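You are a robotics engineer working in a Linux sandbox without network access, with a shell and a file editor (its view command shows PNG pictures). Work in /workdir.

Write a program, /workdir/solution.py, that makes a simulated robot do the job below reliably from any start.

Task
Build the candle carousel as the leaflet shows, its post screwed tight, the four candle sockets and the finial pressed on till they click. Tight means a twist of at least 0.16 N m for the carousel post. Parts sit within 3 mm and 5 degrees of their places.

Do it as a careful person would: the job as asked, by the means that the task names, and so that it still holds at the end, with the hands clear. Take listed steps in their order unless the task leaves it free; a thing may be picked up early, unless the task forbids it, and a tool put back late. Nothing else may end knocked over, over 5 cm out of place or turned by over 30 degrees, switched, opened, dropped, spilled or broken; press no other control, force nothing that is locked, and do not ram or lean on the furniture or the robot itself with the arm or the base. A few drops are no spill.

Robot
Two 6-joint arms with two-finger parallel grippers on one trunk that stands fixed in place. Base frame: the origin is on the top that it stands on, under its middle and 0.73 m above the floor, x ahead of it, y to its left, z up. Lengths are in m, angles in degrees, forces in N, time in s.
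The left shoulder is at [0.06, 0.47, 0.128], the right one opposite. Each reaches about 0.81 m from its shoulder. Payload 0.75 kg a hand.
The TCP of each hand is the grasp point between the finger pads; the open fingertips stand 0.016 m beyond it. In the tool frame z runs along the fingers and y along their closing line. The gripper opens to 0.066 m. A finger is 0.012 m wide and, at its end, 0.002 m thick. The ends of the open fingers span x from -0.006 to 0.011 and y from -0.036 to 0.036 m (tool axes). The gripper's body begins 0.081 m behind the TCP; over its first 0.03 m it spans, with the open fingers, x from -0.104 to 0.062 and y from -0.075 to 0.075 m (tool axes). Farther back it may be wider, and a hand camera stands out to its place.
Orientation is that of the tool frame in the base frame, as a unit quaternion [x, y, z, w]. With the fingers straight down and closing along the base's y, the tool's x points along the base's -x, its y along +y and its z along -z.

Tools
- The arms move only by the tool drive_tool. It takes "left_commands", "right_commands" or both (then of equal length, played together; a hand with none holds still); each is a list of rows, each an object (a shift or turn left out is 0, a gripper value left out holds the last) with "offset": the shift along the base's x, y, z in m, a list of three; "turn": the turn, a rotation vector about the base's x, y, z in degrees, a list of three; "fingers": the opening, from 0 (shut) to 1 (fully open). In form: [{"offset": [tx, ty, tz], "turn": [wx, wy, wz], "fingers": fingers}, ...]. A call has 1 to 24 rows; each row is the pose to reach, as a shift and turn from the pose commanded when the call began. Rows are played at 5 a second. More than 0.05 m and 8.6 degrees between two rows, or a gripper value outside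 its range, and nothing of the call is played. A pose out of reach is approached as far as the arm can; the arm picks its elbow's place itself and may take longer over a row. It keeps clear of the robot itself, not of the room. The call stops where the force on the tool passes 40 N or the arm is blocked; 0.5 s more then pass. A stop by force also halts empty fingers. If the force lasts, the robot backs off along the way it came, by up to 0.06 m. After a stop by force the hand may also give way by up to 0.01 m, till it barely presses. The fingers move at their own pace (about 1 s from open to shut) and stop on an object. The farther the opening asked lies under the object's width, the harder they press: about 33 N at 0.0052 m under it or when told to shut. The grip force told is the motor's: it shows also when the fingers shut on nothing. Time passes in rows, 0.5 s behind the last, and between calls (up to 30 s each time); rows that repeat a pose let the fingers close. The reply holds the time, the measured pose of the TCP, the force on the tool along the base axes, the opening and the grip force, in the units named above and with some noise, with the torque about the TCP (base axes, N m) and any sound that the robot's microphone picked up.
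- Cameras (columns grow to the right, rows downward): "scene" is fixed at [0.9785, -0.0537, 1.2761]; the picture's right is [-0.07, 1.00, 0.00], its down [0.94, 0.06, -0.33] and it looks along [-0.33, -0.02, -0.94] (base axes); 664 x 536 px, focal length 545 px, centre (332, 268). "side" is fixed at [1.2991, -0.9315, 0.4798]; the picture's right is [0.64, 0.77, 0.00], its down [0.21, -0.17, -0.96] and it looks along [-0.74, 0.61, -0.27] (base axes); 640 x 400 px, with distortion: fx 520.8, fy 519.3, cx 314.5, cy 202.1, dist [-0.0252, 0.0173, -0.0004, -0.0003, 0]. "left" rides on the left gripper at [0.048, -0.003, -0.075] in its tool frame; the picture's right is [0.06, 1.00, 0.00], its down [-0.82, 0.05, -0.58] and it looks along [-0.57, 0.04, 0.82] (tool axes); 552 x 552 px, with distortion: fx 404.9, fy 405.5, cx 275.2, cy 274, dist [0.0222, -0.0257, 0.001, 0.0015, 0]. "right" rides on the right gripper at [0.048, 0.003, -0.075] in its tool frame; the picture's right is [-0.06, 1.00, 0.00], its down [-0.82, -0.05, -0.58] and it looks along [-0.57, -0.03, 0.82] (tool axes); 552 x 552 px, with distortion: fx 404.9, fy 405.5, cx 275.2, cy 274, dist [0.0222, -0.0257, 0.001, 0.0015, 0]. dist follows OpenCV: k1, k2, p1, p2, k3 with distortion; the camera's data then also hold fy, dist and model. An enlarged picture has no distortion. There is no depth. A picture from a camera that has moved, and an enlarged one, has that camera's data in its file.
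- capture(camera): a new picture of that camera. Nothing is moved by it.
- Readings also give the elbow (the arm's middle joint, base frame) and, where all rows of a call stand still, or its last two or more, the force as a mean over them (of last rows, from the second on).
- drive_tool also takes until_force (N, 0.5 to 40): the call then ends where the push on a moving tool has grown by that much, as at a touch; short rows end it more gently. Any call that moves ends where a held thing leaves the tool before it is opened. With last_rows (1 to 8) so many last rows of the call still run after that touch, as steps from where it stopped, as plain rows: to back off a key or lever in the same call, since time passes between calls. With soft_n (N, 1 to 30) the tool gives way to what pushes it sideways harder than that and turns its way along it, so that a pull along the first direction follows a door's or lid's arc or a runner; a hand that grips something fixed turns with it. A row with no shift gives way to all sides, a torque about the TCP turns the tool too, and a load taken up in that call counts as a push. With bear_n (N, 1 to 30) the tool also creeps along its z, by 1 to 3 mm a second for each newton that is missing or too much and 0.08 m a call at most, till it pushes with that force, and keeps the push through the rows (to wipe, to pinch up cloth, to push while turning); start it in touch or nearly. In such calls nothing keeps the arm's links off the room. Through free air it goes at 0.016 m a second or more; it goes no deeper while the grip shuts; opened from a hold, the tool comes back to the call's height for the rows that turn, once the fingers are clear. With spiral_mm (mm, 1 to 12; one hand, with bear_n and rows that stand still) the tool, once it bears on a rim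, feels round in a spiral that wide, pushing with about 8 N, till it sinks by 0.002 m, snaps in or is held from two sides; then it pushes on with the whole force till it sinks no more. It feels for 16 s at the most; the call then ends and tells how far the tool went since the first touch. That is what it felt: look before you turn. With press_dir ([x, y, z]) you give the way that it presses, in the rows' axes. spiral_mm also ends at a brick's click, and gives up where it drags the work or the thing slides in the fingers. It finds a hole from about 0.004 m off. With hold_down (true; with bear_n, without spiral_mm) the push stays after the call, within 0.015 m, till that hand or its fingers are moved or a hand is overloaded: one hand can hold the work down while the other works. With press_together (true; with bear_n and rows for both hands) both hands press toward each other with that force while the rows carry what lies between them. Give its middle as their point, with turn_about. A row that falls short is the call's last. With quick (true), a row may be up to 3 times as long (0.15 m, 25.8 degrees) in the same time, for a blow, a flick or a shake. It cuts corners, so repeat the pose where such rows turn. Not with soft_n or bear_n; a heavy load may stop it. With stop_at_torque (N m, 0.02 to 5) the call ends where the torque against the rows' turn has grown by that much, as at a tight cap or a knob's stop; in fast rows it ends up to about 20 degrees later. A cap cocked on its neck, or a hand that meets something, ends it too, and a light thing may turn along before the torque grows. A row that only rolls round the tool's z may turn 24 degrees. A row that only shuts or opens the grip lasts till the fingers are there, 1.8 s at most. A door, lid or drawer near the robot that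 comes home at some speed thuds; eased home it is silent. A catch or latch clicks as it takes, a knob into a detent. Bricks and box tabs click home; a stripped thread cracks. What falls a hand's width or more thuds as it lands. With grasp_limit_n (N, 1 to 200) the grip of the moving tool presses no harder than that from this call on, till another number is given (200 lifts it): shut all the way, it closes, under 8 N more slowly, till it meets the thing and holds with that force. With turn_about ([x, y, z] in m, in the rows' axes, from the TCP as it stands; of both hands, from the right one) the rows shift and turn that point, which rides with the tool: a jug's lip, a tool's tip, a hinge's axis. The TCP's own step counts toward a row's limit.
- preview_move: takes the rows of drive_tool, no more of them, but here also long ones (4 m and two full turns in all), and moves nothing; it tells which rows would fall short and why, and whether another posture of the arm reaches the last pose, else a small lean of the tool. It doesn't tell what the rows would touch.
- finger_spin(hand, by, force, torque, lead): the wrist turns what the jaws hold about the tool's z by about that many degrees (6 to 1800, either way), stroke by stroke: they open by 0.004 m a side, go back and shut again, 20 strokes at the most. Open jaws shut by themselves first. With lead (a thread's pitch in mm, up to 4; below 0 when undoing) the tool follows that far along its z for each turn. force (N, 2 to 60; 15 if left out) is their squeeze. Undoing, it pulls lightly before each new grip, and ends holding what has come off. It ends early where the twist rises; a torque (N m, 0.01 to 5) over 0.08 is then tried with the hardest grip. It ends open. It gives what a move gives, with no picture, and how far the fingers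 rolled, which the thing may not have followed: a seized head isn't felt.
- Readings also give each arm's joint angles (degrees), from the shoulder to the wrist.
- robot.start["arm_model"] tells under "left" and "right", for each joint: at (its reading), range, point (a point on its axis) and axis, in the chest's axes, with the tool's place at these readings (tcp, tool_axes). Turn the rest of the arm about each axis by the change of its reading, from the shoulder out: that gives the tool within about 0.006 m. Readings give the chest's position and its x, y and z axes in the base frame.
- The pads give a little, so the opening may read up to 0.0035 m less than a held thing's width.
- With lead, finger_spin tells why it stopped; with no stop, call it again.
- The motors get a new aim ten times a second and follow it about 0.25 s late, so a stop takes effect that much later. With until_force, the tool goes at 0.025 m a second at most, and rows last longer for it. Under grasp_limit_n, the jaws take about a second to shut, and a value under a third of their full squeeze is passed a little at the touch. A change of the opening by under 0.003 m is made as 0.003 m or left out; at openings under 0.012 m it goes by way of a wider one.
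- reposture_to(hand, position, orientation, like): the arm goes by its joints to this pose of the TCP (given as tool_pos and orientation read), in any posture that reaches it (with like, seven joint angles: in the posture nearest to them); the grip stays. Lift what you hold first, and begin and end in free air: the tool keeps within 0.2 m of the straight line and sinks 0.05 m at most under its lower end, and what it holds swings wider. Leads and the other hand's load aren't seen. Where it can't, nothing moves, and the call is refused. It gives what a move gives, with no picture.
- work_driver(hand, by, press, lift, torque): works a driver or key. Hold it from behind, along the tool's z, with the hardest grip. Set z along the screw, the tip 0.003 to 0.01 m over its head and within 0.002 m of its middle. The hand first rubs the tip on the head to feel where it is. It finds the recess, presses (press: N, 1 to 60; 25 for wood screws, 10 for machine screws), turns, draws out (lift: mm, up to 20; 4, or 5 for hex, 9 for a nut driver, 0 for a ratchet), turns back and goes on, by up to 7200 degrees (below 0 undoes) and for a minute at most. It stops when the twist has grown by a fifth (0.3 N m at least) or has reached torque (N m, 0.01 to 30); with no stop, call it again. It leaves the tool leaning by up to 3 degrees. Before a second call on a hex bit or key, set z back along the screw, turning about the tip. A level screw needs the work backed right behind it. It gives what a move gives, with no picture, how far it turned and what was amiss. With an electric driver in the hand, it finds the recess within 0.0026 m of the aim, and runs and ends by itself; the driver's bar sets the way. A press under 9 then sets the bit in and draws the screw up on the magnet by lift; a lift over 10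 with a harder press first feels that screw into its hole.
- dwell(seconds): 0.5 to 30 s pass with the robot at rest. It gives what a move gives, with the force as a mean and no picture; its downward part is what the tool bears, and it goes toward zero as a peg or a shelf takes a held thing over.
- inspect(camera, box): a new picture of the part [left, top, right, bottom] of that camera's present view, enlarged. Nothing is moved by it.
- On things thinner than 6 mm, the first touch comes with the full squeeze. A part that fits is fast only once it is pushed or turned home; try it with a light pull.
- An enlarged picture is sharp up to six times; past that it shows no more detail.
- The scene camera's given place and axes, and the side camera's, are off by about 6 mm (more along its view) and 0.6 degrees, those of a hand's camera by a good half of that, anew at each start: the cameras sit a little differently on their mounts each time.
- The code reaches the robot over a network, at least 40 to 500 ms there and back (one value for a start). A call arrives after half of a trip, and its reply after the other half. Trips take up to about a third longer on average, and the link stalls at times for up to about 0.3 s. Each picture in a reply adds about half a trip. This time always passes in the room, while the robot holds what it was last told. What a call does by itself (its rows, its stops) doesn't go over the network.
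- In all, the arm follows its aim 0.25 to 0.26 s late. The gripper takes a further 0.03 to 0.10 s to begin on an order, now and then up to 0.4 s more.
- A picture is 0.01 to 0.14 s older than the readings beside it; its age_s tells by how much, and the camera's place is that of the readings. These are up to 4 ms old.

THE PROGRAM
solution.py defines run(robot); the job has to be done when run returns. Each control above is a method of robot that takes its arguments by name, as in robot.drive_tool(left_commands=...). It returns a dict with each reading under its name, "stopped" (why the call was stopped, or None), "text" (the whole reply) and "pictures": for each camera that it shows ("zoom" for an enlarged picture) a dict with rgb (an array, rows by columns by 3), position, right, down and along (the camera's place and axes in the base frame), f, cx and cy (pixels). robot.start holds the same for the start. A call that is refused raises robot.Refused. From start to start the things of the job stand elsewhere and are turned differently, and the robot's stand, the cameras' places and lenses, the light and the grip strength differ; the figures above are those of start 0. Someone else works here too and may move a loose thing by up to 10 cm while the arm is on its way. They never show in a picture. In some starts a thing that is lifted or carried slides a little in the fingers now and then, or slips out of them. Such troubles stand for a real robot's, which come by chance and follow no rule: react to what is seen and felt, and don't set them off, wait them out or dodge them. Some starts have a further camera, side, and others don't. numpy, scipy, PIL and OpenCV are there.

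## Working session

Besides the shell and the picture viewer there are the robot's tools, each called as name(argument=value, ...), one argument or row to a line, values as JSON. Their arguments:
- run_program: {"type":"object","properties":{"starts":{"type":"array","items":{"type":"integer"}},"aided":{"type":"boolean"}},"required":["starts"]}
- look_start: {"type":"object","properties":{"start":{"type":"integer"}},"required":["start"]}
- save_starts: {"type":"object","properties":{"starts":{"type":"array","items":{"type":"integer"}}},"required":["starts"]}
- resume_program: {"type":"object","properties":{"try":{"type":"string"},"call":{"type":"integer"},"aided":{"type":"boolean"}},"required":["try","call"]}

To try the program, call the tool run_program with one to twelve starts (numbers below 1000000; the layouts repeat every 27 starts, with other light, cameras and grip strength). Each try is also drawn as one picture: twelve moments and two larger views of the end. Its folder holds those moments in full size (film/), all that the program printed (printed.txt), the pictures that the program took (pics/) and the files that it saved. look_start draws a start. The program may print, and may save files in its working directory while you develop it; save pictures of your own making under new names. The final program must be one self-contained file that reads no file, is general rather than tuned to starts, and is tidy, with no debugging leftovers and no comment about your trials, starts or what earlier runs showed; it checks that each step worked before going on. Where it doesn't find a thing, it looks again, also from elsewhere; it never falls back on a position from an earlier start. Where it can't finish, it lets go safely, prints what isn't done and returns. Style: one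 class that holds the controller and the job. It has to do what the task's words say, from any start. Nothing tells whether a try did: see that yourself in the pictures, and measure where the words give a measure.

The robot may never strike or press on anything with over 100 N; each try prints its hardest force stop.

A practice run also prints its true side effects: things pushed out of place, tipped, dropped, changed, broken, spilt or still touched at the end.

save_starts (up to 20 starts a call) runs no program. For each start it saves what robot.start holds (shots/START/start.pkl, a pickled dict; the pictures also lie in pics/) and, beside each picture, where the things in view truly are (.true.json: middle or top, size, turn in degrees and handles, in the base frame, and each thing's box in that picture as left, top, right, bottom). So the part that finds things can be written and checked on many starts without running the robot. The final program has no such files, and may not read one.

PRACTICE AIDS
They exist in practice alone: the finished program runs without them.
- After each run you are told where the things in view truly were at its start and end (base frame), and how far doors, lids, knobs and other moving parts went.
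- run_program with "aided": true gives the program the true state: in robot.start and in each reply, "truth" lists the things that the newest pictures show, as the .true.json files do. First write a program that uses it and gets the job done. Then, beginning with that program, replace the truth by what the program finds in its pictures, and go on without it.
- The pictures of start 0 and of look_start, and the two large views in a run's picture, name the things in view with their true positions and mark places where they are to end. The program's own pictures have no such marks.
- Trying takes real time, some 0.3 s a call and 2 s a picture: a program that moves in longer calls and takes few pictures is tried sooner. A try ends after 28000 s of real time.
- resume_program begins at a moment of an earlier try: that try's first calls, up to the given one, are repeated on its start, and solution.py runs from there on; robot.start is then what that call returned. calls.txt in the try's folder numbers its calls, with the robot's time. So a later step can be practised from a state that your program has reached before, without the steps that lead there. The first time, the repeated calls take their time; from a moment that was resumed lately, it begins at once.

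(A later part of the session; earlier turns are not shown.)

```bash
cd /workdir/dev; cat p7.py p9.py
```

```text
# ---------------------------------------------------------------------------- the robot

# A joint lags behind its command by a sag under its load and, against its motion, by a play due to friction.
# The lag is linear in 30 numbers that are learned on the way: see lag_terms.
STIFFNESS = np.array([120, 190, 220, 65, 60, 14.4])
LAG = np.r_[np.zeros(12), -0.5 / STIFFNESS, np.array([0.15, 0.7, 0.45, 0.13, 0.17, 0.08, 0, 0.08, 0.02, 0, 0, 0]) * DEG]
LAG_SPREAD = np.r_[doubt(3, 8, 1, 1), np.full(6, 0.05 * DEG), 0.4 / STIFFNESS,
                   np.array([0.05, 0.3, 0.2, 0.04, 0.05, 0.03, 0, 0.04, 0.02, 0, 0, 0]) * DEG]
LAG_DRIFT = np.r_[np.zeros(6), np.full(6, 0.015 * DEG), np.zeros(18)]
SCATTER = doubt(0.5, 0.5, 0.13, 0.13)


def torques(slopes, lever, weight):
    """The joint torques of a weight that hangs on a lever from the tool."""
    return slopes.T @ np.r_[-weight * UP, np.cross(lever, -weight * UP)]


def lag_terms(side, joints, ways, push=0.0):
    """The terms of the joints' lag: the first command's offset, a bias, the sag, and the play with and without load."""
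    upper, fore, _, tool = chain(side, joints)
    slopes = jacobian(side, joints)
    load = sum(torques(slopes, apply(link, centre) - tool[:3, 3], weight) * (np.arange(6) < count)
               for link, centre, weight, count in ((upper, (0.02, 0, 0.2), 8, 2), (fore, (0, 0, 0.17), 7.5, 3),
                                                   (tool, (-0.012, 0, -0.11), 9, 6)))
    back = np.linalg.inv(slopes)
    borne = np.abs(load - torques(slopes, np.zeros(3), push))
    return np.c_[back[:, :3], back[:, 3:] @ tool[:3, :3], np.eye(6), np.diag(load), np.diag(ways), np.diag(ways * borne)]


class Carousel:
    """Drives the two arms and builds the carousel."""

    def __init__(self, robot):
        self.robot = robot
        self.arms = {side: Record(side=side, offsets=np.zeros(6), trim=np.zeros(6), held=None, shut=False, failures=0,
                                  lag=LAG, lag_doubt=np.diag(LAG_SPREAD ** 2)) for side in SHOULDERS}
        self.clicks = 0
        self.note(robot.start)
        for side, arm in self.arms.items():
            arm.command = arm.reading
            arm.given_mount = arm.mount = inverse(arm.tool) @ camera_pose(robot.start["pictures"][side])
        self.given_eye = self.eye = camera_pose(robot.start["pictures"]["scene"])
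        self.base, self.ground, self.calibrated = None, None, False
        self.leaflet, self.rack, self.loose, self.seats, self.unseen = [], [], [], [], []
        self.twist = 0.0

    def bodies(self):
        """All that is known to be on the table."""
        held = [arm.held for arm in self.arms.values()]
        built = [self.base, *(seat for seat in self.seats if seat.filled)] if self.base else []
        return [body for body in (*self.leaflet, *self.rack, *built, *self.loose) if body not in held]

    def other(self, arm):
        return next(other for other in self.arms.values() if other is not arm)

    # ------------------------------------------------------------------------ moving

    def update(self, arm):
        """Works out where an arm and its load truly are."""
        arm.joints = arm.reading + arm.offsets + arm.trim
        arm.tool = forward(arm.side, arm.joints)
        arm.limbs = limbs(arm.side, arm.joints, arm.opening)
        if arm.held:
            arm.held.pose = arm.tool @ inverse(arm.grip)

    def note(self, reply):
        """Takes in the readings of a reply; the tool's pose refines the coarser joint angles."""
        self.clicks += any(sound in str(reply.get("heard")) for sound in ("snap", "click"))
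        for side, arm in self.arms.items():
            joints = np.delete(reply[side + "_joint angles"], 2) * DEG * JOINT_SIGNS[side]
            tool = frame(Rotation.from_quat(reply[side + "_orientation"]).as_matrix(), reply[side + "_tool_pos"])
            arm.reading = joints + joint_change(side, joints, tool, 0.3 * DEG)
            arm.opening = reply[side + "_gripper_width"]
            arm.torques = jacobian(side, arm.reading).T @ np.r_[reply[side + "_wrist_force"], reply[side + "_ft_torque"]]
            self.update(arm)
        return reply

    def drive(self, arm, commands):
        """Plays a list of joint commands as rows; tells whether it came to their end."""
        poses = [forward(arm.side, arm.command)]
        for start, end in zip([arm.command, *commands], commands):
            poses += [forward(arm.side, joints) for joints in spaced(arm.side, [start, end], 0.045, 8 * DEG)[1:]]
        for first in range(0, len(poses) - 1, 24):
            changes = [difference(pose, poses[first]) for pose in poses[first + 1:first + 25]]
            rows = [{"offset": change[:3].tolist(), "turn": (change[3:] / DEG).tolist()} for change in changes]
            stopped = self.note(self.robot.drive_tool(**{arm.side + "_commands": rows}))["stopped"]
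            if stopped:
                known = np.arange(len(LAG)) >= 6
                arm.command, arm.lag = arm.reading, arm.lag * known
                arm.lag_doubt = arm.lag_doubt * np.outer(known, known) + np.diag(np.r_[(LAG_SPREAD[:6] / 3) ** 2, 0 * LAG[6:]])
                if arm.held is None and "left the tool" in stopped:
                    return False
                raise Setback(f"the {arm.side} arm was {stopped}")
        arm.command = commands[-1]
        return True

    def follow(self, arm, postures, pace=0.03, push=0.0, free=True):
        """Leads the joints through postures, ahead by their lag, and pushes down with so many newtons."""
        path = spaced(arm.side, [arm.reading, *(joints - arm.offsets - arm.trim for joints in postures)], pace)
        strains = [torques(jacobian(arm.side, joints), forward(arm.side, joints)[:3, :3] @ PAD, push) / STIFFNESS
                   for joints in path]
        ways = np.clip((np.diff(path, axis=0) + (strains[-1] if len(path) == 2 else 0)) / (0.04 * DEG), -1, 1)
        commands = [joints + strain + lag_terms(arm.side, joints, way, push) @ arm.lag
                    for joints, strain, way in zip(path, strains, [ways[0], *ways])]
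        rest = path[-1] + strains[-1] + lag_terms(arm.side, path[-1], np.zeros(6)) @ arm.lag
        before = arm.reading
        if self.drive(arm, commands + [commands[-1], rest]) and free and not push:
            self.learn_lag(arm, path[-1], ways[-1] * (np.abs(ways[-1]) == 1) * (np.abs(path[-1] - before) > 0.1 * DEG))

    def learn_lag(self, arm, aim, ways):
        """Corrects the lag by how far the joints that moved ended from their aim (a Kalman filter)."""
        moved = ways != 0
        terms, back = lag_terms(arm.side, aim, ways)[moved], np.linalg.inv(jacobian(arm.side, aim))[moved]
        miss = (aim - arm.reading)[moved]
        arm.lag_doubt = arm.lag_doubt + np.diag(LAG_DRIFT ** 2)
        expected = terms @ arm.lag_doubt @ terms.T + back * SCATTER ** 2 @ back.T + np.eye(len(miss)) * (0.05 * DEG) ** 2
        surprise = miss @ np.linalg.solve(expected, miss)
        gain = arm.lag_doubt @ terms.T @ np.linalg.inv(expected) / max(1.0, surprise / 20)
        arm.lag = arm.lag + gain @ miss
        arm.lag_doubt = arm.lag_doubt - gain @ terms @ arm.lag_doubt

    def move(self, arm, tool, tolerance=2 * MM, pace=0.012):
        """Takes the tool along a straight line to a pose, and corrects it till it is within a tolerance."""
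        for attempt in range(6):
            excess = norm(difference(tool, arm.tool) * [1, 1, 0.6, 0.04, 0.04, 0.04]) - tolerance
            if excess < 0:
                break
            if attempt > 2 and excess > 3 * MM:
                self.relax(arm)
                raise Setback(f"the {arm.side} arm does not get to its aim")
            self.follow(arm, straight(arm.side, arm.tool, tool), pace)

    def lower(self, arm, tool, step=2.5 * MM):
        """Lowers the tool in steps along a line to a pose or onto what stops it."""
        stalls = 0
        while stalls < 2 and (left := arm.tool[2, 3] - tool[2, 3]) > 0.3 * MM:
            drop = min(step, max(left, 1.5 * MM))
            self.follow(arm, straight(arm.side, arm.tool, shifted(tool, UP * (left - drop))), push=1.5 * stalls, free=False)
            stalls = stalls + 1 if tool[2, 3] + left - arm.tool[2, 3] < 0.3 * drop else 0

    def bear_down(self, arm, tool, pushes):
        """Pushes down at a pose with one force after another, till something clicks."""
        clicks, fix = self.clicks, np.zeros(6)
        for push in pushes:
            if self.clicks == clicks:
                self.follow(arm, [posture(arm.side, nudged(tool, fix))], push=push)
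                fix[:2] = np.clip(fix + 0.6 * difference(tool, arm.tool), -4 * MM, 4 * MM)[:2]

    def relax(self, arm):
        """Takes the strain out of an arm where it stands."""
        self.drive(arm, [arm.reading + lag_terms(arm.side, arm.reading, np.zeros(6)) @ arm.lag])

    def set_fingers(self, arm, opening):
        row = {"fingers": min(1.0, opening / WIDEST)}
        arm.shut = not opening
        self.note(self.robot.drive_tool(**{arm.side + "_commands": [row, row]}))

    def slack_for(self, arm, least=FAR):
        """A function that tells how much room an arm and its load have in a posture."""
        room = make_room(self.bodies() + self.other(arm).limbs, self.ground)

        def slack_at(joints):
            load = [Body(arm.held.shape, forward(arm.side, joints) @ inverse(arm.grip))] if arm.held else []
            return slack(room, limbs(arm.side, joints, arm.opening) + load, least)
        return slack_at

    def travel(self, arm, joints):
        """Takes an arm to a posture, over whatever is in the way."""
        arm.trim = np.zeros(6)
        self.update(arm)
        wanted = 0.02 if self.calibrated else 0.05
        self.follow(arm, find_route(arm.side, arm.joints, joints, self.slack_for(arm, wanted), wanted))

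    def park(self, arm):
        way = np.sign(SHOULDERS[arm.side][1])
        joints = backward(arm.side, frame(pointing(way * 35 * DEG, 10 * DEG), (0.28, way * 0.62, 0.3)))
        if np.abs(joints - arm.joints).max() < 10 * DEG:
            return
        if self.ground is None:
            self.follow(arm, [lifted(arm.side, arm.joints, 0.33), joints])
        else:
            self.travel(arm, joints)

    def take_turn(self, side):
        """The arm of a side, with the other one out of its way."""
        self.park(self.other(self.arms[side]))
        return self.arms[side]

    def withdraw(self, arm):
        """Draws an empty hand out from among the things, backward or upward, whichever leaves more room."""
        slack_at, ways = self.slack_for(arm, 0.01), []
        if slack_at(arm.joints) >= 0.01:
            return
        for way in (-arm.tool[:3, 2], unit(UP - arm.tool[:3, 2]), UP):
            path = [backward(arm.side, shifted(arm.tool, way * STAND_OFF * share), 5 * DEG) for share in (0.15, 0.4, 0.7, 1)]
            if all(joints is not None for joints in path):
                ways.append((sum(map(slack_at, path)), path))
        if ways:
            self.follow(arm, max(ways, key=lambda way: way[0])[1], 0.006)

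    # ------------------------------------------------------------------------ looking

    def hand_view(self, arm):
        picture = self.robot.capture(camera=arm.side)["pictures"][arm.side]
        view = make_view(picture, arm.tool @ arm.mount)
        view.hands = arm.limbs[:2] + self.other(arm).limbs
        return view

    def scene_view(self, points=None):
        """A picture from the scene camera, enlarged to take in some points if they are given."""
        if points is None:
            picture = self.robot.capture(camera="scene")["pictures"]["scene"]
        else:
            whole = make_view(self.robot.start["pictures"]["scene"], self.eye)
            pixels, size = project(whole, points), np.array(whole.image.shape[1::-1])
            span = size * min(1.0, max(1 / 6, *np.ptp(pixels, axis=0) / size))
            corner = ((pixels.min(0) + pixels.max(0) - span) / 2).clip(0, size - span)
            picture = self.robot.inspect(camera="scene", box=np.r_[corner, corner + span].round().astype(int).tolist())["pictures"]["zoom"]
        view = make_view(picture, self.eye)
        view.hands = [body for arm in self.arms.values() for body in arm.limbs]
        return view

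    def calibrate(self):
        """Finds the joints' offsets and the cameras' true places from pictures of the base."""
        first_guess = self.base.pose
        others = [body for body in self.bodies() if body is not self.base]

        def sight(sample, search):
            arm = self.arms.get(sample.side)
            sample.view.pose = forward(arm.side, sample.reading + arm.offsets) @ arm.mount if arm else self.eye
            sample.seen, sample.weights = sight_base(sample.view, self.base.pose, others, search)

        def solve():
            seen = [sample for sample in samples if sample.seen is not None]
            arms, self.eye, self.base.pose = solve_calibration(seen, first_guess, self.given_eye)
            for side, (offsets, mount) in arms.items():
                arm = self.arms[side]
                arm.offsets, arm.mount = offsets, nudged(arm.given_mount, mount)
                self.update(arm)

        samples = [Record(side=None, view=self.scene_view(apply(self.base.pose, BASE.cloud * 1.15)))]
        sight(samples[0], 0.01)
        for side in SHOULDERS:
            arm = self.take_turn(side)
            for joints in lookouts(side, self.base.pose[:3, 3], self.slack_for(arm, 0.06), 9):
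                self.travel(arm, joints)
                samples.append(Record(side=side, view=self.hand_view(arm), reading=arm.reading, mount=arm.given_mount))
                samples[-1].view.hands = []
                sight(samples[-1], 0.08)
                solve()
        for sample in samples:
            sight(sample, 0.0)
        solve()
        self.park(arm)
        check = Body(BASE, self.base.pose)
        fit([self.scene_view(apply(check.pose, BASE.cloud * 1.15))], [check], others, 0.01)
        if check.match < 0.5 or norm(check.pose[:3, 3] - self.base.pose[:3, 3]) > 2 * MM:
            raise Setback("the base moved while the cameras were calibrated on it")
        if any(sum(sample.side == side and sample.seen is not None for sample in samples) < 5 for side in SHOULDERS):
            raise Setback("a hand's camera saw too little of the base")
        self.calibrated, self.loose = True, []

    def measure(self, arm, doubts, search=0.0, scene=True):
        """Fits bodies, given with their doubts, to new pictures, and corrects the arm's place and its grip."""
        bodies, views = list(doubts), [self.hand_view(arm)]
        for body in bodies:
            body.doubt = doubts[body]
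        views[0].doubt = doubt(1.0, 1.0, 0.25, 0.25)
        if scene:
            views.append(self.scene_view(np.vstack([apply(body.pose, body.shape.cloud[::5]) for body in bodies])))
        others = [body for body in self.bodies() if body not in bodies]
        fit(views, bodies, others, search)
        for body in bodies:
            if body.shape.period and body.doubt[5] > 5 * DEG:
                find_turn(views[-1], body, [other for other in (*bodies, *others) if other is not body], 30 * DEG)
                fit(views, bodies, others)
        tool = views[0].pose @ inverse(arm.mount)
        arm.trim = arm.trim + joint_change(arm.side, arm.joints, tool, 2 * DEG)
        if arm.held in bodies:
            arm.grip = inverse(arm.held.pose) @ tool
        self.update(arm)
        return views

    # ------------------------------------------------------------------------ keeping track

    def track_base(self, whole):
        """Finds the base again, and the turn of what spins on it; gives an enlarged view of them."""
        base, others = self.base, self.bodies()
        before = frame(about_z(bearing(base.pose[:3, 0])), base.pose[:3, 3] * [1, 1, 0])
        height = 0.01 if self.calibrated else 20
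        for search in (0.01, 0.15):
            base.pose, base.doubt = before, doubt(50, height, 0.01, 0.5)
            fit([whole], [base], others, search, reaches=(4, 3))
            view = self.scene_view(apply(base.pose, np.vstack([BASE.cloud * 1.12, WHEEL.cloud + UP * 0.13])))
            fit([view], [base], others, 0.005)
            find_turn(view, base, others, 2 * np.pi if search > 0.01 else BASE.period)
            base.doubt = doubt(2 + height, height, 0.01, 3)
            fit([view], [base], others)
            if base.match > 0.5:
                base.pose = frame(base.pose[:3, :3], back_project(view, project(view, base.pose[:3, 3]), 0.0))
                break
        else:
            base.pose = before
            raise Setback("the base is not in sight")
        for seat in reversed(self.seats):
            if seat.filled and seat.shape.period:
                find_turn(view, seat, others, seat.shape.period)
        return view

    def searches(self, whole, shapes):
        """Ever more thorough sets of views in which to look for some shapes."""
        masks, views = colours(whole), []
        for colour in (colour for colour in COLOURS if any(shape.colour == colour for shape in shapes)):
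            for patch in strays(whole, masks[colour] & ~cover(whole, self.bodies(), colour), 20 * MM ** 2, self.ground):
                corners = back_project(whole, cv2.convexHull(patch)[:, 0], 0.0)
                points = np.vstack([corners + offset for offset in ring(0.015, 0.0, 6)])
                if not any(in_picture(view, points).all() for view in views):
                    views.append(self.scene_view(points))
        yield views
        places = cell_places(*(110 * np.array(np.nonzero(self.ground.on_table[::110, ::110]))), 0.0)
        yield [self.scene_view(place + ring(0.15, 0.0)) for place in places if place[0] > 0.1]
        for side, aside in itertools.product(SHOULDERS if self.calibrated else [], (0.0, 0.7)):
            arm = self.take_turn(side)
            for joints in lookouts(side, self.base.pose[:3, 3] + SHOULDERS[side] * [0, aside, 0], self.slack_for(arm, 0.06), 3):
                self.travel(arm, joints)
                yield [self.hand_view(arm)]

    def shortage(self, shape, unseen=()):
        """How many more loose parts of a shape there should be than are known."""
        empty = sum(seat.shape is shape and (not seat.filled or seat in unseen) for seat in self.seats)
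        return empty - sum(part.shape is shape for part in self.loose)

    def survey(self):
        """Checks all that is known against new pictures, and looks for whatever is missing."""
        whole = self.scene_view()
        if self.base is None:
            self.ground = map_ground(whole, [])
            self.leaflet = find_leaflet(whole, self.ground)
            found = (spot(views, [BASE], self.ground, self.bodies()) for views in self.searches(whole, [BASE]))
            self.base = next(itertools.chain.from_iterable(found), None)
            if self.base is None:
                raise Setback("the base is not in sight")
            self.seats = make_seats(self.base)
        close = self.track_base(whole)
        seated = [seat for seat in self.seats if seat.filled]
        self.ground = map_ground(whole, [body for body in (self.base, *seated) if body.shape.deck])
        self.leaflet = find_leaflet(whole, self.ground) or self.leaflet
        self.unseen = absent(close, seated, self.bodies())
        doubtful = [seat for seat in self.unseen if not seat.done]
        for part in absent(whole, self.loose, self.bodies()):
            self.loose.remove(part)
        missing = [shape for shape in ORDER if self.shortage(shape, self.unseen) > 0]
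        for views in self.searches(whole, missing) if missing else []:
            found = spot(views, missing, self.ground, self.bodies())
            for part in sorted(found, key=lambda part: -part.match - part.share):
                if self.shortage(part.shape, self.unseen if part.match > 0.65 else doubtful) > 0:
                    self.loose.append(part)
            missing = [shape for shape in missing if self.shortage(shape, doubtful) > 0]
            if not missing:
                break
        for seat in self.unseen:
            if self.shortage(seat.shape) < 0:
                self.vacate(seat)
        if not seated:
            self.rack = find_rack([part for part in self.loose if part.shape is CANDLE])

    # ------------------------------------------------------------------------ the job

    def advance(self, seat):
        """Takes the work on a seat one stage further."""
        if not seat.filled:
            hold, seat = self.choose(seat.shape)
            arm = self.pick(hold)
            if seat.host is None:
                return self.set_down(arm, seat)
            self.insert(arm, seat)
        if seat.shape in PRESSING:
            self.press(seat)
        elif seat.shape is POST:
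            self.tighten(seat) if seat.fast else self.screw(seat)

    def build(self):
        """Works through the leaflet till all is done or patience runs out, and leaves the hands clear."""
        most, attempts = 0, 0
        while attempts < PATIENCE + 3:
            attempts += 1
            try:
                self.clear_hands()
                if attempts > PATIENCE:
                    break
                self.survey()
                waiting = [seat for seat in self.seats if not seat.done]
                if not self.calibrated:
                    self.calibrate()
                elif waiting:
                    self.advance(min(waiting, key=lambda seat: (ORDER.index(seat.shape), not seat.filled)))
                else:
                    self.clear_hands()
                    break
            except (Setback, self.robot.Refused, ValueError, cv2.error) as setback:
                print("Setback:", setback)
            if (done := sum(seat.done for seat in self.seats)) > most:
                most, attempts = done, 0
        self.report()

    def report(self):
        """Prints what is not done."""
        faults = [] if self.seats else ["base not found"]
        for seat in self.seats:
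            if not seat.done:
                faults.append(f"{seat.shape.name} not {'fastened' if seat.filled else 'in place'}")
            elif seat in self.unseen:
                faults.append(f"{seat.shape.name} no longer seen in its place")
            elif seat.shape is POST and self.twist < TIGHT:
                faults.append(f"post not known to be tight, as the wrist felt only {self.twist:.2f} N m")
        listed = "; ".join(f"{count} x {fault}" for fault, count in Counter(faults).items())
        print(f"Not done: {listed}." if faults else "The carousel is built.")
```

```bash
cd /workdir/dev; cat p8.py h0.py
```

```text
    # ------------------------------------------------------------------------ handling

    def pick(self, hold):
        """Takes up a part; gives the arm that holds it."""
        arm, part = self.take_turn(hold.side), hold.body
        width = part.shape.grip[1]
        planned = inverse(part.pose) @ hold.tool
        self.set_fingers(arm, width + GAPE)
        self.travel(arm, posture(arm.side, backed_off(hold.tool, STAND_OFF)))
        view = self.measure(arm, {part: doubt(6, 4, 4, 4)}, 0.012, scene=False)[0]
        if part.match < 0.55:
            self.loose.remove(part)
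            self.loose += spot([view], [part.shape], self.ground, self.bodies())
            raise Setback(f"the {part.shape.name} is not where it was")
        self.move(arm, backed_off(part.pose @ planned, 0.022))
        self.measure(arm, {part: doubt(1, 1, 1, 3)}, scene=False)
        self.move(arm, part.pose @ planned, 0.8 * MM, 0.006)
        self.set_fingers(arm, 0.0)
        if not -6 * MM < arm.opening - width < 3 * MM:
            raise Setback(f"the fingers missed the {part.shape.name}")
        arm.held, arm.grip = part, frame(about_z(bearing(planned[:3, 1]) - np.pi / 2)) @ hold.grip
        self.move(arm, shifted(arm.tool, UP * LIFT), 4 * MM, 0.006)
        self.check_grip(arm)
        return arm

    def check_grip(self, arm):
        """Finds how the held part sits in the fingers: it may have slid, or swung about their closing line."""
        part = arm.held
        around = np.vstack([apply(part.pose, part.shape.cloud[::5]) + offset for offset in ring(0.015, 0.0, 4)])
        found = find_held(self.hand_view(arm), self.scene_view(around), part, arm.tool, self.bodies())
        if arm.opening < EMPTY or found.match < 0.4:
            raise Setback(f"the {part.shape.name} slipped")
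        arm.grip, part.match = inverse(found.pose) @ arm.tool, found.match
        self.update(arm)

    def hold_at(self, arm, goal):
        """The best way for an arm to have its part at a goal with the grip that it has, or None."""
        room = make_room([*self.bodies(), goal], self.ground)
        return best_hold(arm.side, arm.grip, goal, goal.shape.grip[1] + GAPE, goal.depth + HOVER, room)

    def tool_for(self, arm, pose, near):
        """The tool's pose, turned like another one, that puts the held part on a pose whatever its spin."""
        part = near @ inverse(arm.grip)
        return frame(swing(part[:3, 2], pose[:3, 2]) @ part[:3, :3], pose[:3, 3]) @ arm.grip

    def bring(self, arm, goal):
        """Carries the held part to just above a goal; gives the tool's pose at the goal."""
        for _ in range(3):
            hold, grip = self.hold_at(arm, goal), arm.grip
            if hold is None:
                break
            above = posture(arm.side, shifted(hold.tool, UP * (goal.depth + HOVER)))
            self.travel(arm, lifted(arm.side, above, hold.tool[2, 3] + goal.depth + 0.025))
            self.check_grip(arm)
            if norm(difference(arm.grip, grip) / doubt(3, 3, 4, 90)) < 1.5:
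                tool = self.tool_for(arm, goal.pose, hold.tool)
                self.move(arm, shifted(tool, UP * (goal.depth + 0.008)))
                return tool
        raise Setback(f"the {goal.shape.name} cannot be put there as it is held")

    def release(self, arm):
        self.relax(arm)
        self.set_fingers(arm, arm.held.shape.grip[1] + GAPE)
        arm.held = None
        self.move(arm, backed_off(arm.tool, STAND_OFF), 5 * MM, 0.006)

    def set_down(self, arm, stop):
        self.lower(arm, shifted(self.bring(arm, stop), -UP * 2 * MM))
        part = arm.held
        self.release(arm)
        self.measure(arm, {part: HELD}, 0.006, scene=False)

    def put_aside(self, arm):
        """Lifts the held part clear of whatever it is on, and sets it down on a free place."""
        part, room = arm.held, make_room(self.bodies(), self.ground)
        rise = next((rise for rise in np.arange(0, 0.17, 0.01)
                     if slack(room, [Body(part.shape, shifted(part.pose, UP * rise))]) > 5 * MM), 0.0)
        self.move(arm, shifted(arm.tool, UP * rise), 4 * MM, 0.006)
        for lying in (False, True)[:len(part.shape.tilts)]:
            holds = list(filter(None, (self.hold_at(arm, stop) for stop in find_stops(part.shape, room, lying))))
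            if holds:
                return self.set_down(arm, min(holds, key=lambda hold: hold.cost).body)
        raise Setback(f"the {part.shape.name} cannot be set down as it is held")

    def let_go(self, arm):
        """Lowers the held part, just as it hangs, onto the nearest free place."""
        part = arm.held
        place = min(find_spots(make_room(self.bodies(), self.ground)), key=lambda spot: norm(spot - SHOULDERS[arm.side]))
        tool = shifted(arm.tool, place - np.r_[middle_of(part)[:2], apply(part.pose, part.shape.cloud)[:, 2].min()])
        above = backward(arm.side, shifted(tool, UP * 0.04))
        if above is not None:
            self.travel(arm, above)
        self.lower(arm, shifted(arm.tool, -UP * (arm.tool[2, 3] - tool[2, 3])), 5 * MM)
        self.release(arm)

    def clear_hands(self):
        """Lets go of everything and takes both arms out of the way."""
        for arm in self.arms.values():
            if arm.held and arm.opening < EMPTY:
                self.loose.remove(arm.held)
                arm.held = None
            if arm.held:
                arm.failures += 1
                self.put_aside(arm) if arm.failures < 3 else self.let_go(arm)
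            elif arm.shut and arm.opening > EMPTY:
                self.relax(arm)
                self.set_fingers(arm, arm.opening + GAPE)
            arm.failures = 0
            if self.ground:
                self.withdraw(arm)
        for arm in self.arms.values():
            self.park(arm)

    # ------------------------------------------------------------------------ the steps of the leaflet

    def choose(self, shape):
        """The hold to pick up a loose part of a shape with, and the seat or the stop to take it to."""
        seats = [seat for seat in self.seats if seat.shape is shape and not seat.filled]
        parts = [part for part in self.loose if part.shape is shape]
        room = make_room(self.bodies(), self.ground)
        for seat in seats:
            way = [seat, Body(shape, shifted(seat.pose, UP * seat.depth))]
            seat.blockers = {part for part in self.loose if slack(make_room([part], self.ground), way) < 1 * MM}
            rest = [body for body in room.bodies if body not in seat.blockers]
            seat.holds = all_holds(seat, seat.depth + HOVER, make_room([*rest, seat], self.ground))
        for part in parts:
            part.holds = all_holds(part, LIFT, room, skews=(0, -15, 15, -30, 30))
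            part.goals = [seat for seat in seats if seat.blockers <= {part}]
        plans = [(np.inf, None, None)] + [best_carry(part, seat) for part in parts for seat in part.goals]
        for lying in (False, True)[:len(shape.tilts)]:
            if min(plan[0] for plan in plans) > REGRASP * (1 + lying):
                plans += [plan_carry(part, part.goals, room, lying) for part in parts if part.holds and part.goals]
        _, hold, goal = min(plans, key=lambda plan: plan[0])
        if hold is None:
            raise Setback(f"no {shape.name} can be reached and brought to its place")
        return hold, goal

    def anchor(self, seat):
        """The body by whose outline a seat is found."""
        return seat.host if seat.host.shape is TURNTABLE else self.base

    def line_up(self, arm, seat, near, aside):
        """Steers the held part to just over its seat by what the cameras show; gives the tool's pose at the seat."""
        anchor = self.anchor(seat)
        for look in range(5):
            self.measure(arm, {anchor: STEADY if anchor is self.base else doubt(0.5, 0.3, 0.3, 4), arm.held: HELD}, 0.0 if look else 0.004)
            if anchor.match < 0.45:
                raise Setback(f"the {anchor.shape.name} is not where it was")
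            if arm.held.match < 0.58:
                self.check_grip(arm)
            tool = self.tool_for(arm, shifted(seat.pose, aside), near)
            above = shifted(tool, UP * (seat.depth + 3 * MM))
            error = difference(above, arm.tool)
            self.move(arm, above, 0.6 * MM)
            if look and norm(error * [1, 1, 0.3, 0.02, 0.02, 0.02]) < 1.5 * MM:
                break
        return tool

    def insert(self, arm, seat):
        """Puts the held part on its seat, as far as it goes without force; where it catches, the aim is varied."""
        part, near, clicks = arm.held, self.bring(arm, seat), self.clicks
        sight = about_z(bearing(seat.pose[:3, 3] - (near @ arm.mount)[:3, 3]))
        for ahead, across in ((0, 0), (1.4, 0), (-1.4, 0), (0, 1.2), (0, -1.2), (2.8, 0), (-2.8, 0)):
            tool = self.line_up(arm, seat, near, sight @ (ahead, across, 0) * MM)
            self.lower(arm, tool)
            short = arm.tool[2, 3] - tool[2, 3]
            self.measure(arm, {self.anchor(seat): STEADY, part: HELD}, 0.003)
            sideways, height, _ = misplacement(seat, part.pose)
            if sideways < 3 * MM and max(height, short) < min(0.83 * seat.depth, 7 * MM):
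                break
            self.move(arm, shifted(arm.tool, UP * (seat.depth + 5 * MM - height)), pace=0.006)
        else:
            raise Setback(f"the {seat.shape.name} does not go onto its seat")
        self.release(arm)
        self.loose.remove(part)
        seat.pose, seat.filled = part.pose, True
        seat.fast, seat.presses = seat.shape in PRESSING and self.clicks > clicks, 0
        self.inspect_seat(arm, seat)
        seat.done = seat.shape not in (*PRESSING, POST)

    def inspect_seat(self, arm, seat):
        """Measures a part on its seat.  One that sits wrong counts as loose again, unless it is fast."""
        anchor, expected, fastens = self.anchor(seat), seat.offset, seat.shape in (*PRESSING, POST)
        self.measure(arm, {anchor: STEADY, seat: doubt(1.5, 2, 3, 10)}, 0.004)
        sideways, height, tilt = misplacement(seat, seat.pose)
        if min(anchor.match, seat.match) < 0.45:
            seat.offset = expected
            if fastens:
                raise Setback(f"the {seat.shape.name} is not seen on its seat")
        elif seat.fast or sideways < 2.5 * MM and (height < 0.9 * seat.depth if fastens else height < 2.5 * MM and tilt < 4.5 * DEG):
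            return
        self.loose.append(Body(seat.shape, seat.pose))
        self.vacate(seat)
        raise Setback(f"the {seat.shape.name} does not sit right")

    def vacate(self, seat):
        seat.offset, seat.filled, seat.fast, seat.done = seat.home, False, False, False
        for guest in self.seats:
            if guest.host is seat:
                self.vacate(guest)

    def press(self, seat):
        """Presses a part home till it clicks and stands straight, with a fingertip on its shoulder at either side."""
        height, width, point = PRESSING[seat.shape]
        home = Body(seat.shape, seat.home, seat.host)
        room = make_room([body for body in self.bodies() if body is not seat], self.ground)
        holds = [best_hold(side, grasp(height, lean, point), home, width + GAPE, 0.035, room)
                 for side in SHOULDERS for lean in range(10, 55, 5)]
        hold = min(filter(None, holds), key=lambda hold: hold.cost, default=None)
        if hold is None:
            raise Setback(f"the {seat.shape.name} cannot be reached to press it")
        arm, planned, clicks = self.take_turn(hold.side), inverse(home.pose) @ hold.tool, self.clicks
        self.set_fingers(arm, width + GAPE)
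        self.travel(arm, posture(arm.side, shifted(hold.tool, UP * 0.035)))
        self.inspect_seat(arm, seat)
        self.move(arm, shifted(home.pose @ planned, UP * 0.02), 1 * MM)
        self.measure(arm, {self.base: STEADY, seat: HELD}, scene=False)
        tool = home.pose @ planned
        self.move(arm, shifted(tool, UP * 0.01), 0.7 * MM)
        self.set_fingers(arm, width)
        self.lower(arm, tool)
        if not seat.fast and self.clicks == clicks:
            self.bear_down(arm, tool, range(3, min(21 + 4 * seat.presses, 31), 2))
        seat.fast, seat.presses = seat.fast or self.clicks > clicks, seat.presses + 1
        self.bear_down(arm, tool, (10, 10, 4))
        self.set_fingers(arm, width + GAPE)
        self.move(arm, shifted(tool, UP * 0.03), 4 * MM, 0.006)
        self.inspect_seat(arm, seat)
        _, height, tilt = misplacement(seat, seat.pose)
        seat.fast = height < (2 * MM if seat.fast else 0.5 * MM)
        if not seat.fast:
            raise Setback(f"the {seat.shape.name} has not clicked home")
        if tilt < 3 * DEG or seat.presses > 4:
            seat.offset, seat.done = seat.home, True

    def take_post(self, post, grips, opening, enough):
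        """Puts one open hand round the post and the other one firmly on the base; gives the first one's sweep."""
        hub = frame(position=post.pose[:3, 3])
        sweeps = find_sweeps(hub, grips, opening, make_room(self.bodies(), self.ground), enough)
        for sweep in sorted(sweeps, key=lambda sweep: -sweep.merit):
            if brace := best_brace(sweep, self.base, self.bodies(), self.ground):
                break
        else:
            raise Setback("the post cannot be reached to turn it")
        arm, helper = self.take_turn(sweep.side), self.arms[brace.side]
        tool = frame(about_z(sweep.start)) @ sweep.grip
        self.set_fingers(arm, opening)
        self.travel(arm, posture(arm.side, backed_off(hub @ tool, 0.03)))
        self.inspect_seat(arm, post)
        self.move(arm, backed_off(shifted(tool, post.pose[:3, 3]), 0.008))
        self.set_fingers(helper, 0.0)
        self.travel(helper, posture(helper.side, shifted(brace.tool, UP * 0.02)))
        self.move(helper, brace.tool)
        self.lower(helper, shifted(brace.tool, -UP * 0.009))
        self.bear_down(helper, helper.tool, (5, 10, 15))
        return sweep

    def orbit(self, arm, hub, grip, start, end, push):
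        """Swings the hand round the axis of a hub; gives the torque about that axis that the wrist ends with."""
        angles = np.linspace(start, end, int(abs(end - start) / (4 * DEG)) + 2)
        self.follow(arm, [posture(arm.side, hub @ frame(about_z(angle)) @ grip) for angle in angles], 0.01, push)
        return arm.torques[5] / arm.tool[2, 2]

    def stroke(self, post, sweep, stages):
        """Turns the post by one swing of the hand; gives the twist at each stage, less the wrist's friction."""
        arm = self.arms[sweep.side]
        self.measure(arm, {self.base: STEADY, post: doubt(0.5, 1, 0.5, 0.01)}, scene=False)
        hub, marks = frame(position=post.pose[:3, 3]), np.linspace(sweep.start, sweep.end, stages + 1)
        self.move(arm, hub @ frame(about_z(sweep.start)) @ sweep.grip, 0.8 * MM)
        self.set_fingers(arm, 0.0)
        if not 0 < sweep.opening - arm.opening < 15 * MM:
            raise Setback("the fingers missed the post")
        forth = [self.orbit(arm, hub, sweep.grip, *span, 2.0 / stages ** 2) for span in zip(marks, marks[1:])]
        self.relax(arm)
        self.set_fingers(arm, sweep.opening)
        back = [self.orbit(arm, hub, sweep.grip, *span, 0.0) for span in zip(marks[::-1], marks[-2::-1])]
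        return list(np.add(forth, np.mean(back)))

    def screw(self, post):
        """Runs the post down its thread by the shaft, till the fingers slip on it."""
        sweep = self.take_post(post, [grasp(45 * MM, lean) for lean in (30, 35, 40, 45)], 18 * MM, 135 * DEG)
        turns_left = 1.5
        for _ in range(40):
            self.stroke(post, sweep, 1)
            down = misplacement(post, post.pose)[1] < PITCH
            turns_left = turns_left - (sweep.start - sweep.end) / (2 * np.pi) if down else 1.5
            if turns_left < 0:
                post.offset, post.fast = post.home, True
                return
        raise Setback("the post does not go down its thread")

    def tighten(self, post):
        """Twists the post by its wide foot till the wrist feels that it is tight."""
        sweep = self.take_post(post, [grasp(8.5 * MM, lean) for lean in (-42, -44)], 34 * MM, 45 * DEG)
        twists = []
        for _ in range(12):
            twists += self.stroke(post, sweep, 3)
            if len(twists) >= 12 and np.mean(twists[-9:]) >= TIGHT:
                break
        self.twist = np.mean(twists[-9:])
        post.offset, post.done = post.home, True



# ---- development hooks
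import pickle, time, os, argparse, traceback
np.set_printoptions(linewidth=200, suppress=True, precision=2)
E6 = np.repeat([MM, DEG], 3)
def truth_bodies(truth):
    out=[]
    for t in truth:
        n=t['name']; S=[s for k,s in (('base',BASE),('socket',SOCKET),('post',POST),('turntable',TURNTABLE),('figure',FIGURE),('wheel',WHEEL),('finial',FINIAL),('carousel candle',CANDLE)) if k in n]
        if not S: continue
        S=S[0]; tilt=t.get('tilt',0)*DEG
        R=about_z((t['yaw']-90)*DEG)@about_y(tilt) if tilt>.2 else about_z(t['yaw']*DEG)
        out.append(Body(S,frame(R,np.array(t['centre'])-R[:,2]*(.0295 if S is CANDLE else S.height/2))))
    return out
SHAPES={s.name:s for s in [BASE,*ORDER]}
LIMBS=[*FINGERS,PALM,*LINKS]
class Spy:
    def __init__(s,r): s.r=r; s.start=r.start; s.Refused=r.Refused; s.n=0; s.last=r.start; s.pics=[]
    def __getattr__(s,k):
        def call(**kw):
            s.n+=1; r=getattr(s.r,k)(**kw)
            if r.get('pictures'): s.pics.append(r); s.pic=r
            else: s.last=r
            return r
        return call
class Pk(pickle.Pickler):
    def persistent_id(s,o):
        if isinstance(o,Record):
            for k,v in SHAPES.items():
                if o is v: return k
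            for k,v in enumerate(LIMBS):
                if o is v: return k
    def reducer_override(s,o):
        if type(o) is Record: return (SimpleNamespace,(),dict(vars(o)))
        if type(o) is Body: return (argparse.Namespace,(),dict(vars(o)))
        return NotImplemented
class Un(pickle.Unpickler):
    def persistent_load(s,k): return SHAPES[k] if isinstance(k,str) else LIMBS[k]
    def find_class(s,m,n): return Record if n=='SimpleNamespace' else (lambda: Body.__new__(Body)) if n=='Namespace' else super().find_class(m,n)
def dump(o,f):
    with open(f,'wb') as h: Pk(h).dump(o)
def load(f):
    with open(f,'rb') as h: return Un(h).load()
def slim(v): return Record(**{**vars(v),'image':v.image.round().astype(np.uint8),'edge_maps':None})
class Dev(Carousel):
    """logs, checkpoints and comparison with the truth"""
    def __init__(s,robot,state=None,stop=None):
        s.k=0; s.t0=time.time()
        if state:
            vars(s).update(load(state)); s.robot=Spy(robot); s.robot.start=s.start0; s.robot.n=s.n0
            if 'fixtures' in vars(s): s.leaflet,s.rack,s.unseen,s.loose,s.twist=s.fixtures[:1],[],[],[],.2; s.leaflet[0].shape.deck=False; [vars(b.shape).update(deck=False) for a in s.arms.values() for b in a.limbs]; s.ground.tops=s.ground.height; del s.fixtures
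            for q,w in zip(s.seats,make_seats(s.base)):
                if q.offset is q.home or not q.filled: q.offset=w.home
                q.home,q.depth=w.home,w.depth; q.fast=getattr(q,'fast',q.done and q.shape in(SOCKET,POST))
        else: super().__init__(Spy(robot))
        s.stop=stop; s.t0=time.time()
    def log(s,*a):
        with open('log.txt','a') as f: print('[%d %ds]'%(s.robot.n,time.time()-s.t0),*a,file=f)
    def save(s,name):
        d={k:v for k,v in vars(s).items() if k not in('robot','samples','follow','stop')}; d['start0']=s.robot.start; d['n0']=s.robot.n
        d['start0']={**s.robot.start,'pictures':{'scene':s.robot.start['pictures']['scene']}}
        if s.ground: d['ground']=Record(**{**vars(s.ground),'height':s.ground.height.astype(np.float32),'tops':s.ground.tops.astype(np.float32)})
        dump(d,name+'.pkl')
    def truths(s,n):
        return [t for r in s.robot.pics[n:] for t in r.get('truth',[])]
    def versus(s,b,truth):
        T=[t for t in truth_bodies(truth) if t.shape is b.shape]
        if not T: return ''
        t=min(T,key=lambda t:norm(middle_of(t)-middle_of(b))); d=(middle_of(b)-middle_of(t))/MM
        y=''
        if b.shape.period: y=' y%.0f'%(((bearing(b.pose[:3,0])-bearing(t.pose[:3,0]))/b.shape.period+.5)%1*b.shape.period/DEG-b.shape.period/DEG/2)
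        return ' vs(%.1f %.1f %.1f t%.0f/%.0f%s)'%(*d,angle_between(b.pose[:3,2],UP)/DEG,angle_between(t.pose[:3,2],UP)/DEG,y)
    def measure(s,arm,doubts,search=0.0,scene=True):
        bodies=list(doubts); before=[b.pose for b in bodies]; t0=arm.tool; n=len(s.robot.pics)
        views=super().measure(arm,doubts,search,scene); s.k+=1; truth=s.truths(n); s.robot.pics=[]
        dump(dict(views=[slim(v) for v in views],bodies=[Body(b.shape,b.pose) for b in bodies],before=before,t0=t0,others=[Body(b.shape,b.pose) for b in s.bodies() if b not in bodies and b.shape in SHAPES.values()],truth=truth),'m%03d.pkl'%s.k)
        f=lambda d:'%.1fmm %.1fd'%(norm(d[:3])/MM,norm(d[3:])/DEG)
        s.log('  m%d'%s.k,'tool',f(difference(arm.tool,t0)),*['| %s %s m%.2f%s'%(b.shape.name[:4],f(difference(b.pose,p)),b.match,s.versus(b,truth)) for b,p in zip(bodies,before)])
        return views
    def check_grip(s,arm):
        g=arm.grip; n=len(s.robot.pics); super().check_grip(arm); d=difference(inverse(arm.grip),inverse(g))
        s.log('  grip',(d/E6).round(1),'w%.1f G%.0f m%.2f'%(arm.opening/MM,s.robot.last[arm.side+'_grasp_force'],arm.held.match),s.versus(arm.held,s.truths(n)))
    def survey(s):
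        if s.stop and s.stop(s): raise KeyboardInterrupt
        s.save('c%d'%s.robot.n); s.log('SURVEY c%d'%s.robot.n,'done',sum(q.done for q in s.seats))
        old=list(s.loose); n=len(s.robot.pics); b0=s.base and s.base.pose
        try: super().survey()
        except Setback as e: s.log('SETBACK in survey',e); raise
        except Exception: s.log(traceback.format_exc()); raise
        T=s.robot.pics[n].get('truth',[]); d=difference(s.base.pose,b0) if b0 is not None else np.zeros(6)
        s.log('  base %.1fmm %.1fd m%.2f'%(norm(d[:3])/MM,norm(d[3:])/DEG,s.base.match),s.versus(s.base,T),'pics',len(s.robot.pics)-n,'lost',[b.shape.name[:4] for b in old if b not in s.loose],'unseen',[b.shape.name[:4] for b in s.unseen],'short',[k.name[:4] for k in ORDER if s.shortage(k)>0],*['+%s m%.2f%s'%(b.shape.name[:4],b.match,s.versus(b,T)) for b in s.loose if b not in old and s.calibrated])
        s.robot.pics=[]
    def choose(s,shape):
        h,g=super().choose(shape); s.log('CHOOSE',shape.name,h.side,'lean%.0f'%(angle_between(h.grip[:3,2],-UP)/DEG*np.sign(h.grip[0,2])),'c%.1f'%h.cost,(h.body.pose[:3,3]/MM).round(),'' if standing(h.body) else 'LYING','->','seat' if g.host else 'stop',(g.pose[:3,3]/MM).round(),'' if standing(g) else 'LYING'); return h,g
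    def lower(s,arm,tool,*a):
        n=s.robot.n; super().lower(arm,tool,*a); s.log('  lowered',s.robot.n-n,'calls',(difference(arm.tool,tool)/E6).round(1))
    def bear_down(s,arm,tool,p):
        n=s.robot.n; super().bear_down(arm,tool,p); s.log('  bore','lean%.0f'%(angle_between(tool[:3,2],-UP)/DEG),'w%.1f'%(arm.opening/MM),list(p)[s.robot.n-n-1],'N',(difference(arm.tool,tool)/E6).round(1),'clicks',s.clicks,s.robot.last[arm.side+'_wrist_force'])
    def inspect_seat(s,arm,seat):
        super().inspect_seat(arm,seat); s.log('  sits',(np.array(misplacement(seat,seat.pose))/[MM,MM,DEG]).round(1))
    def take_post(s,*a):
        w=super().take_post(*a); s.log('SWEEP',w.side,'%.0f..%.0f'%(w.start/DEG,w.end/DEG)); return w
    def stroke(s,post,w,n):
        r=super().stroke(post,w,n); s.log('  stroke',np.array(r),'h%.1f'%(misplacement(post,post.pose)[1]/MM),[t['yaw'] for t in s.robot.pic.get('truth',[]) if t['name'][9:] in('base','post')]); return r
    def note(s,r):
        if r.get('stopped') or r.get('heard'): s.log('  !!',r.get('stopped'),r.get('heard'))
        return super().note(r)
    def advance(s,q):
        try: return super().advance(q)
        except (Setback,s.robot.Refused) as e: s.log('SETBACK',e); raise
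        except Exception: s.log(traceback.format_exc()); raise
    def clear_hands(s):
        try: return super().clear_hands()
        except (Setback,s.robot.Refused) as e: s.log('SETBACK in clear',e); raise
        except Exception: s.log(traceback.format_exc()); raise
    def calibrate(s):
        try: return super().calibrate()
        except (Setback,s.robot.Refused) as e: s.log('SETBACK in calibrate',e); raise
        except Exception: s.log(traceback.format_exc()); raise
    def go(s):
        s.t0=time.time()
        try:
            import io,contextlib
            buf=io.StringIO()
            with contextlib.redirect_stdout(buf): s.build()
            print(buf.getvalue().count('Setback'),'setbacks;',buf.getvalue().splitlines()[-1][:200])
        except KeyboardInterrupt: s.save('c%d'%s.robot.n)
        except Exception: s.log(traceback.format_exc()); print(traceback.format_exc()[-900:])
        try: s.final()
        except Exception: print(traceback.format_exc()[-300:])
        print('calls',s.robot.n,'done',sum(q.done for q in s.seats),'%ds'%(time.time()-s.t0))
    def final(s):
        s.scene_view(); T=s.robot.pic.get('truth')
        if not T: return
        B=truth_bodies(T); t=[b for b in B if b.shape is BASE][0]; tl={round(x['centre'][0]*1e3+x['centre'][2]*1e6):x.get('tilt',0) for x in T}
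        def near(a,b,p): return b+((a-b+p/2)%p-p/2)
        s.base.pose=frame(about_z(near(bearing(t.pose[:3,0]),bearing(s.base.pose[:3,0]),BASE.period)),t.pose[:3,3]); out=[]
        for q in s.seats:
            if not q.filled: continue
            y=bearing(q.pose[:3,0]); q.offset=q.home; C=[b for b in B if b.shape is q.shape]
            if not C: out.append(q.shape.name[:2]+'?'); continue
            b=min(C,key=lambda b:norm(middle_of(b)-middle_of(q))); k=min(T,key=lambda x:norm(np.array(x['centre'])-middle_of(b)))
            if q.shape is TURNTABLE: q.pose=frame(about_z(near(bearing(b.pose[:3,0]),y,q.shape.period)),q.pose[:3,3])
            out.append('%s%.0f/%.0f'%(q.shape.name[:2],norm(middle_of(b)-middle_of(q))/MM,k.get('tilt',0)))
        s.log('FINAL',*out,'twist %.2f'%s.twist); print('FINAL',*out,'twist %.2f'%s.twist)
```

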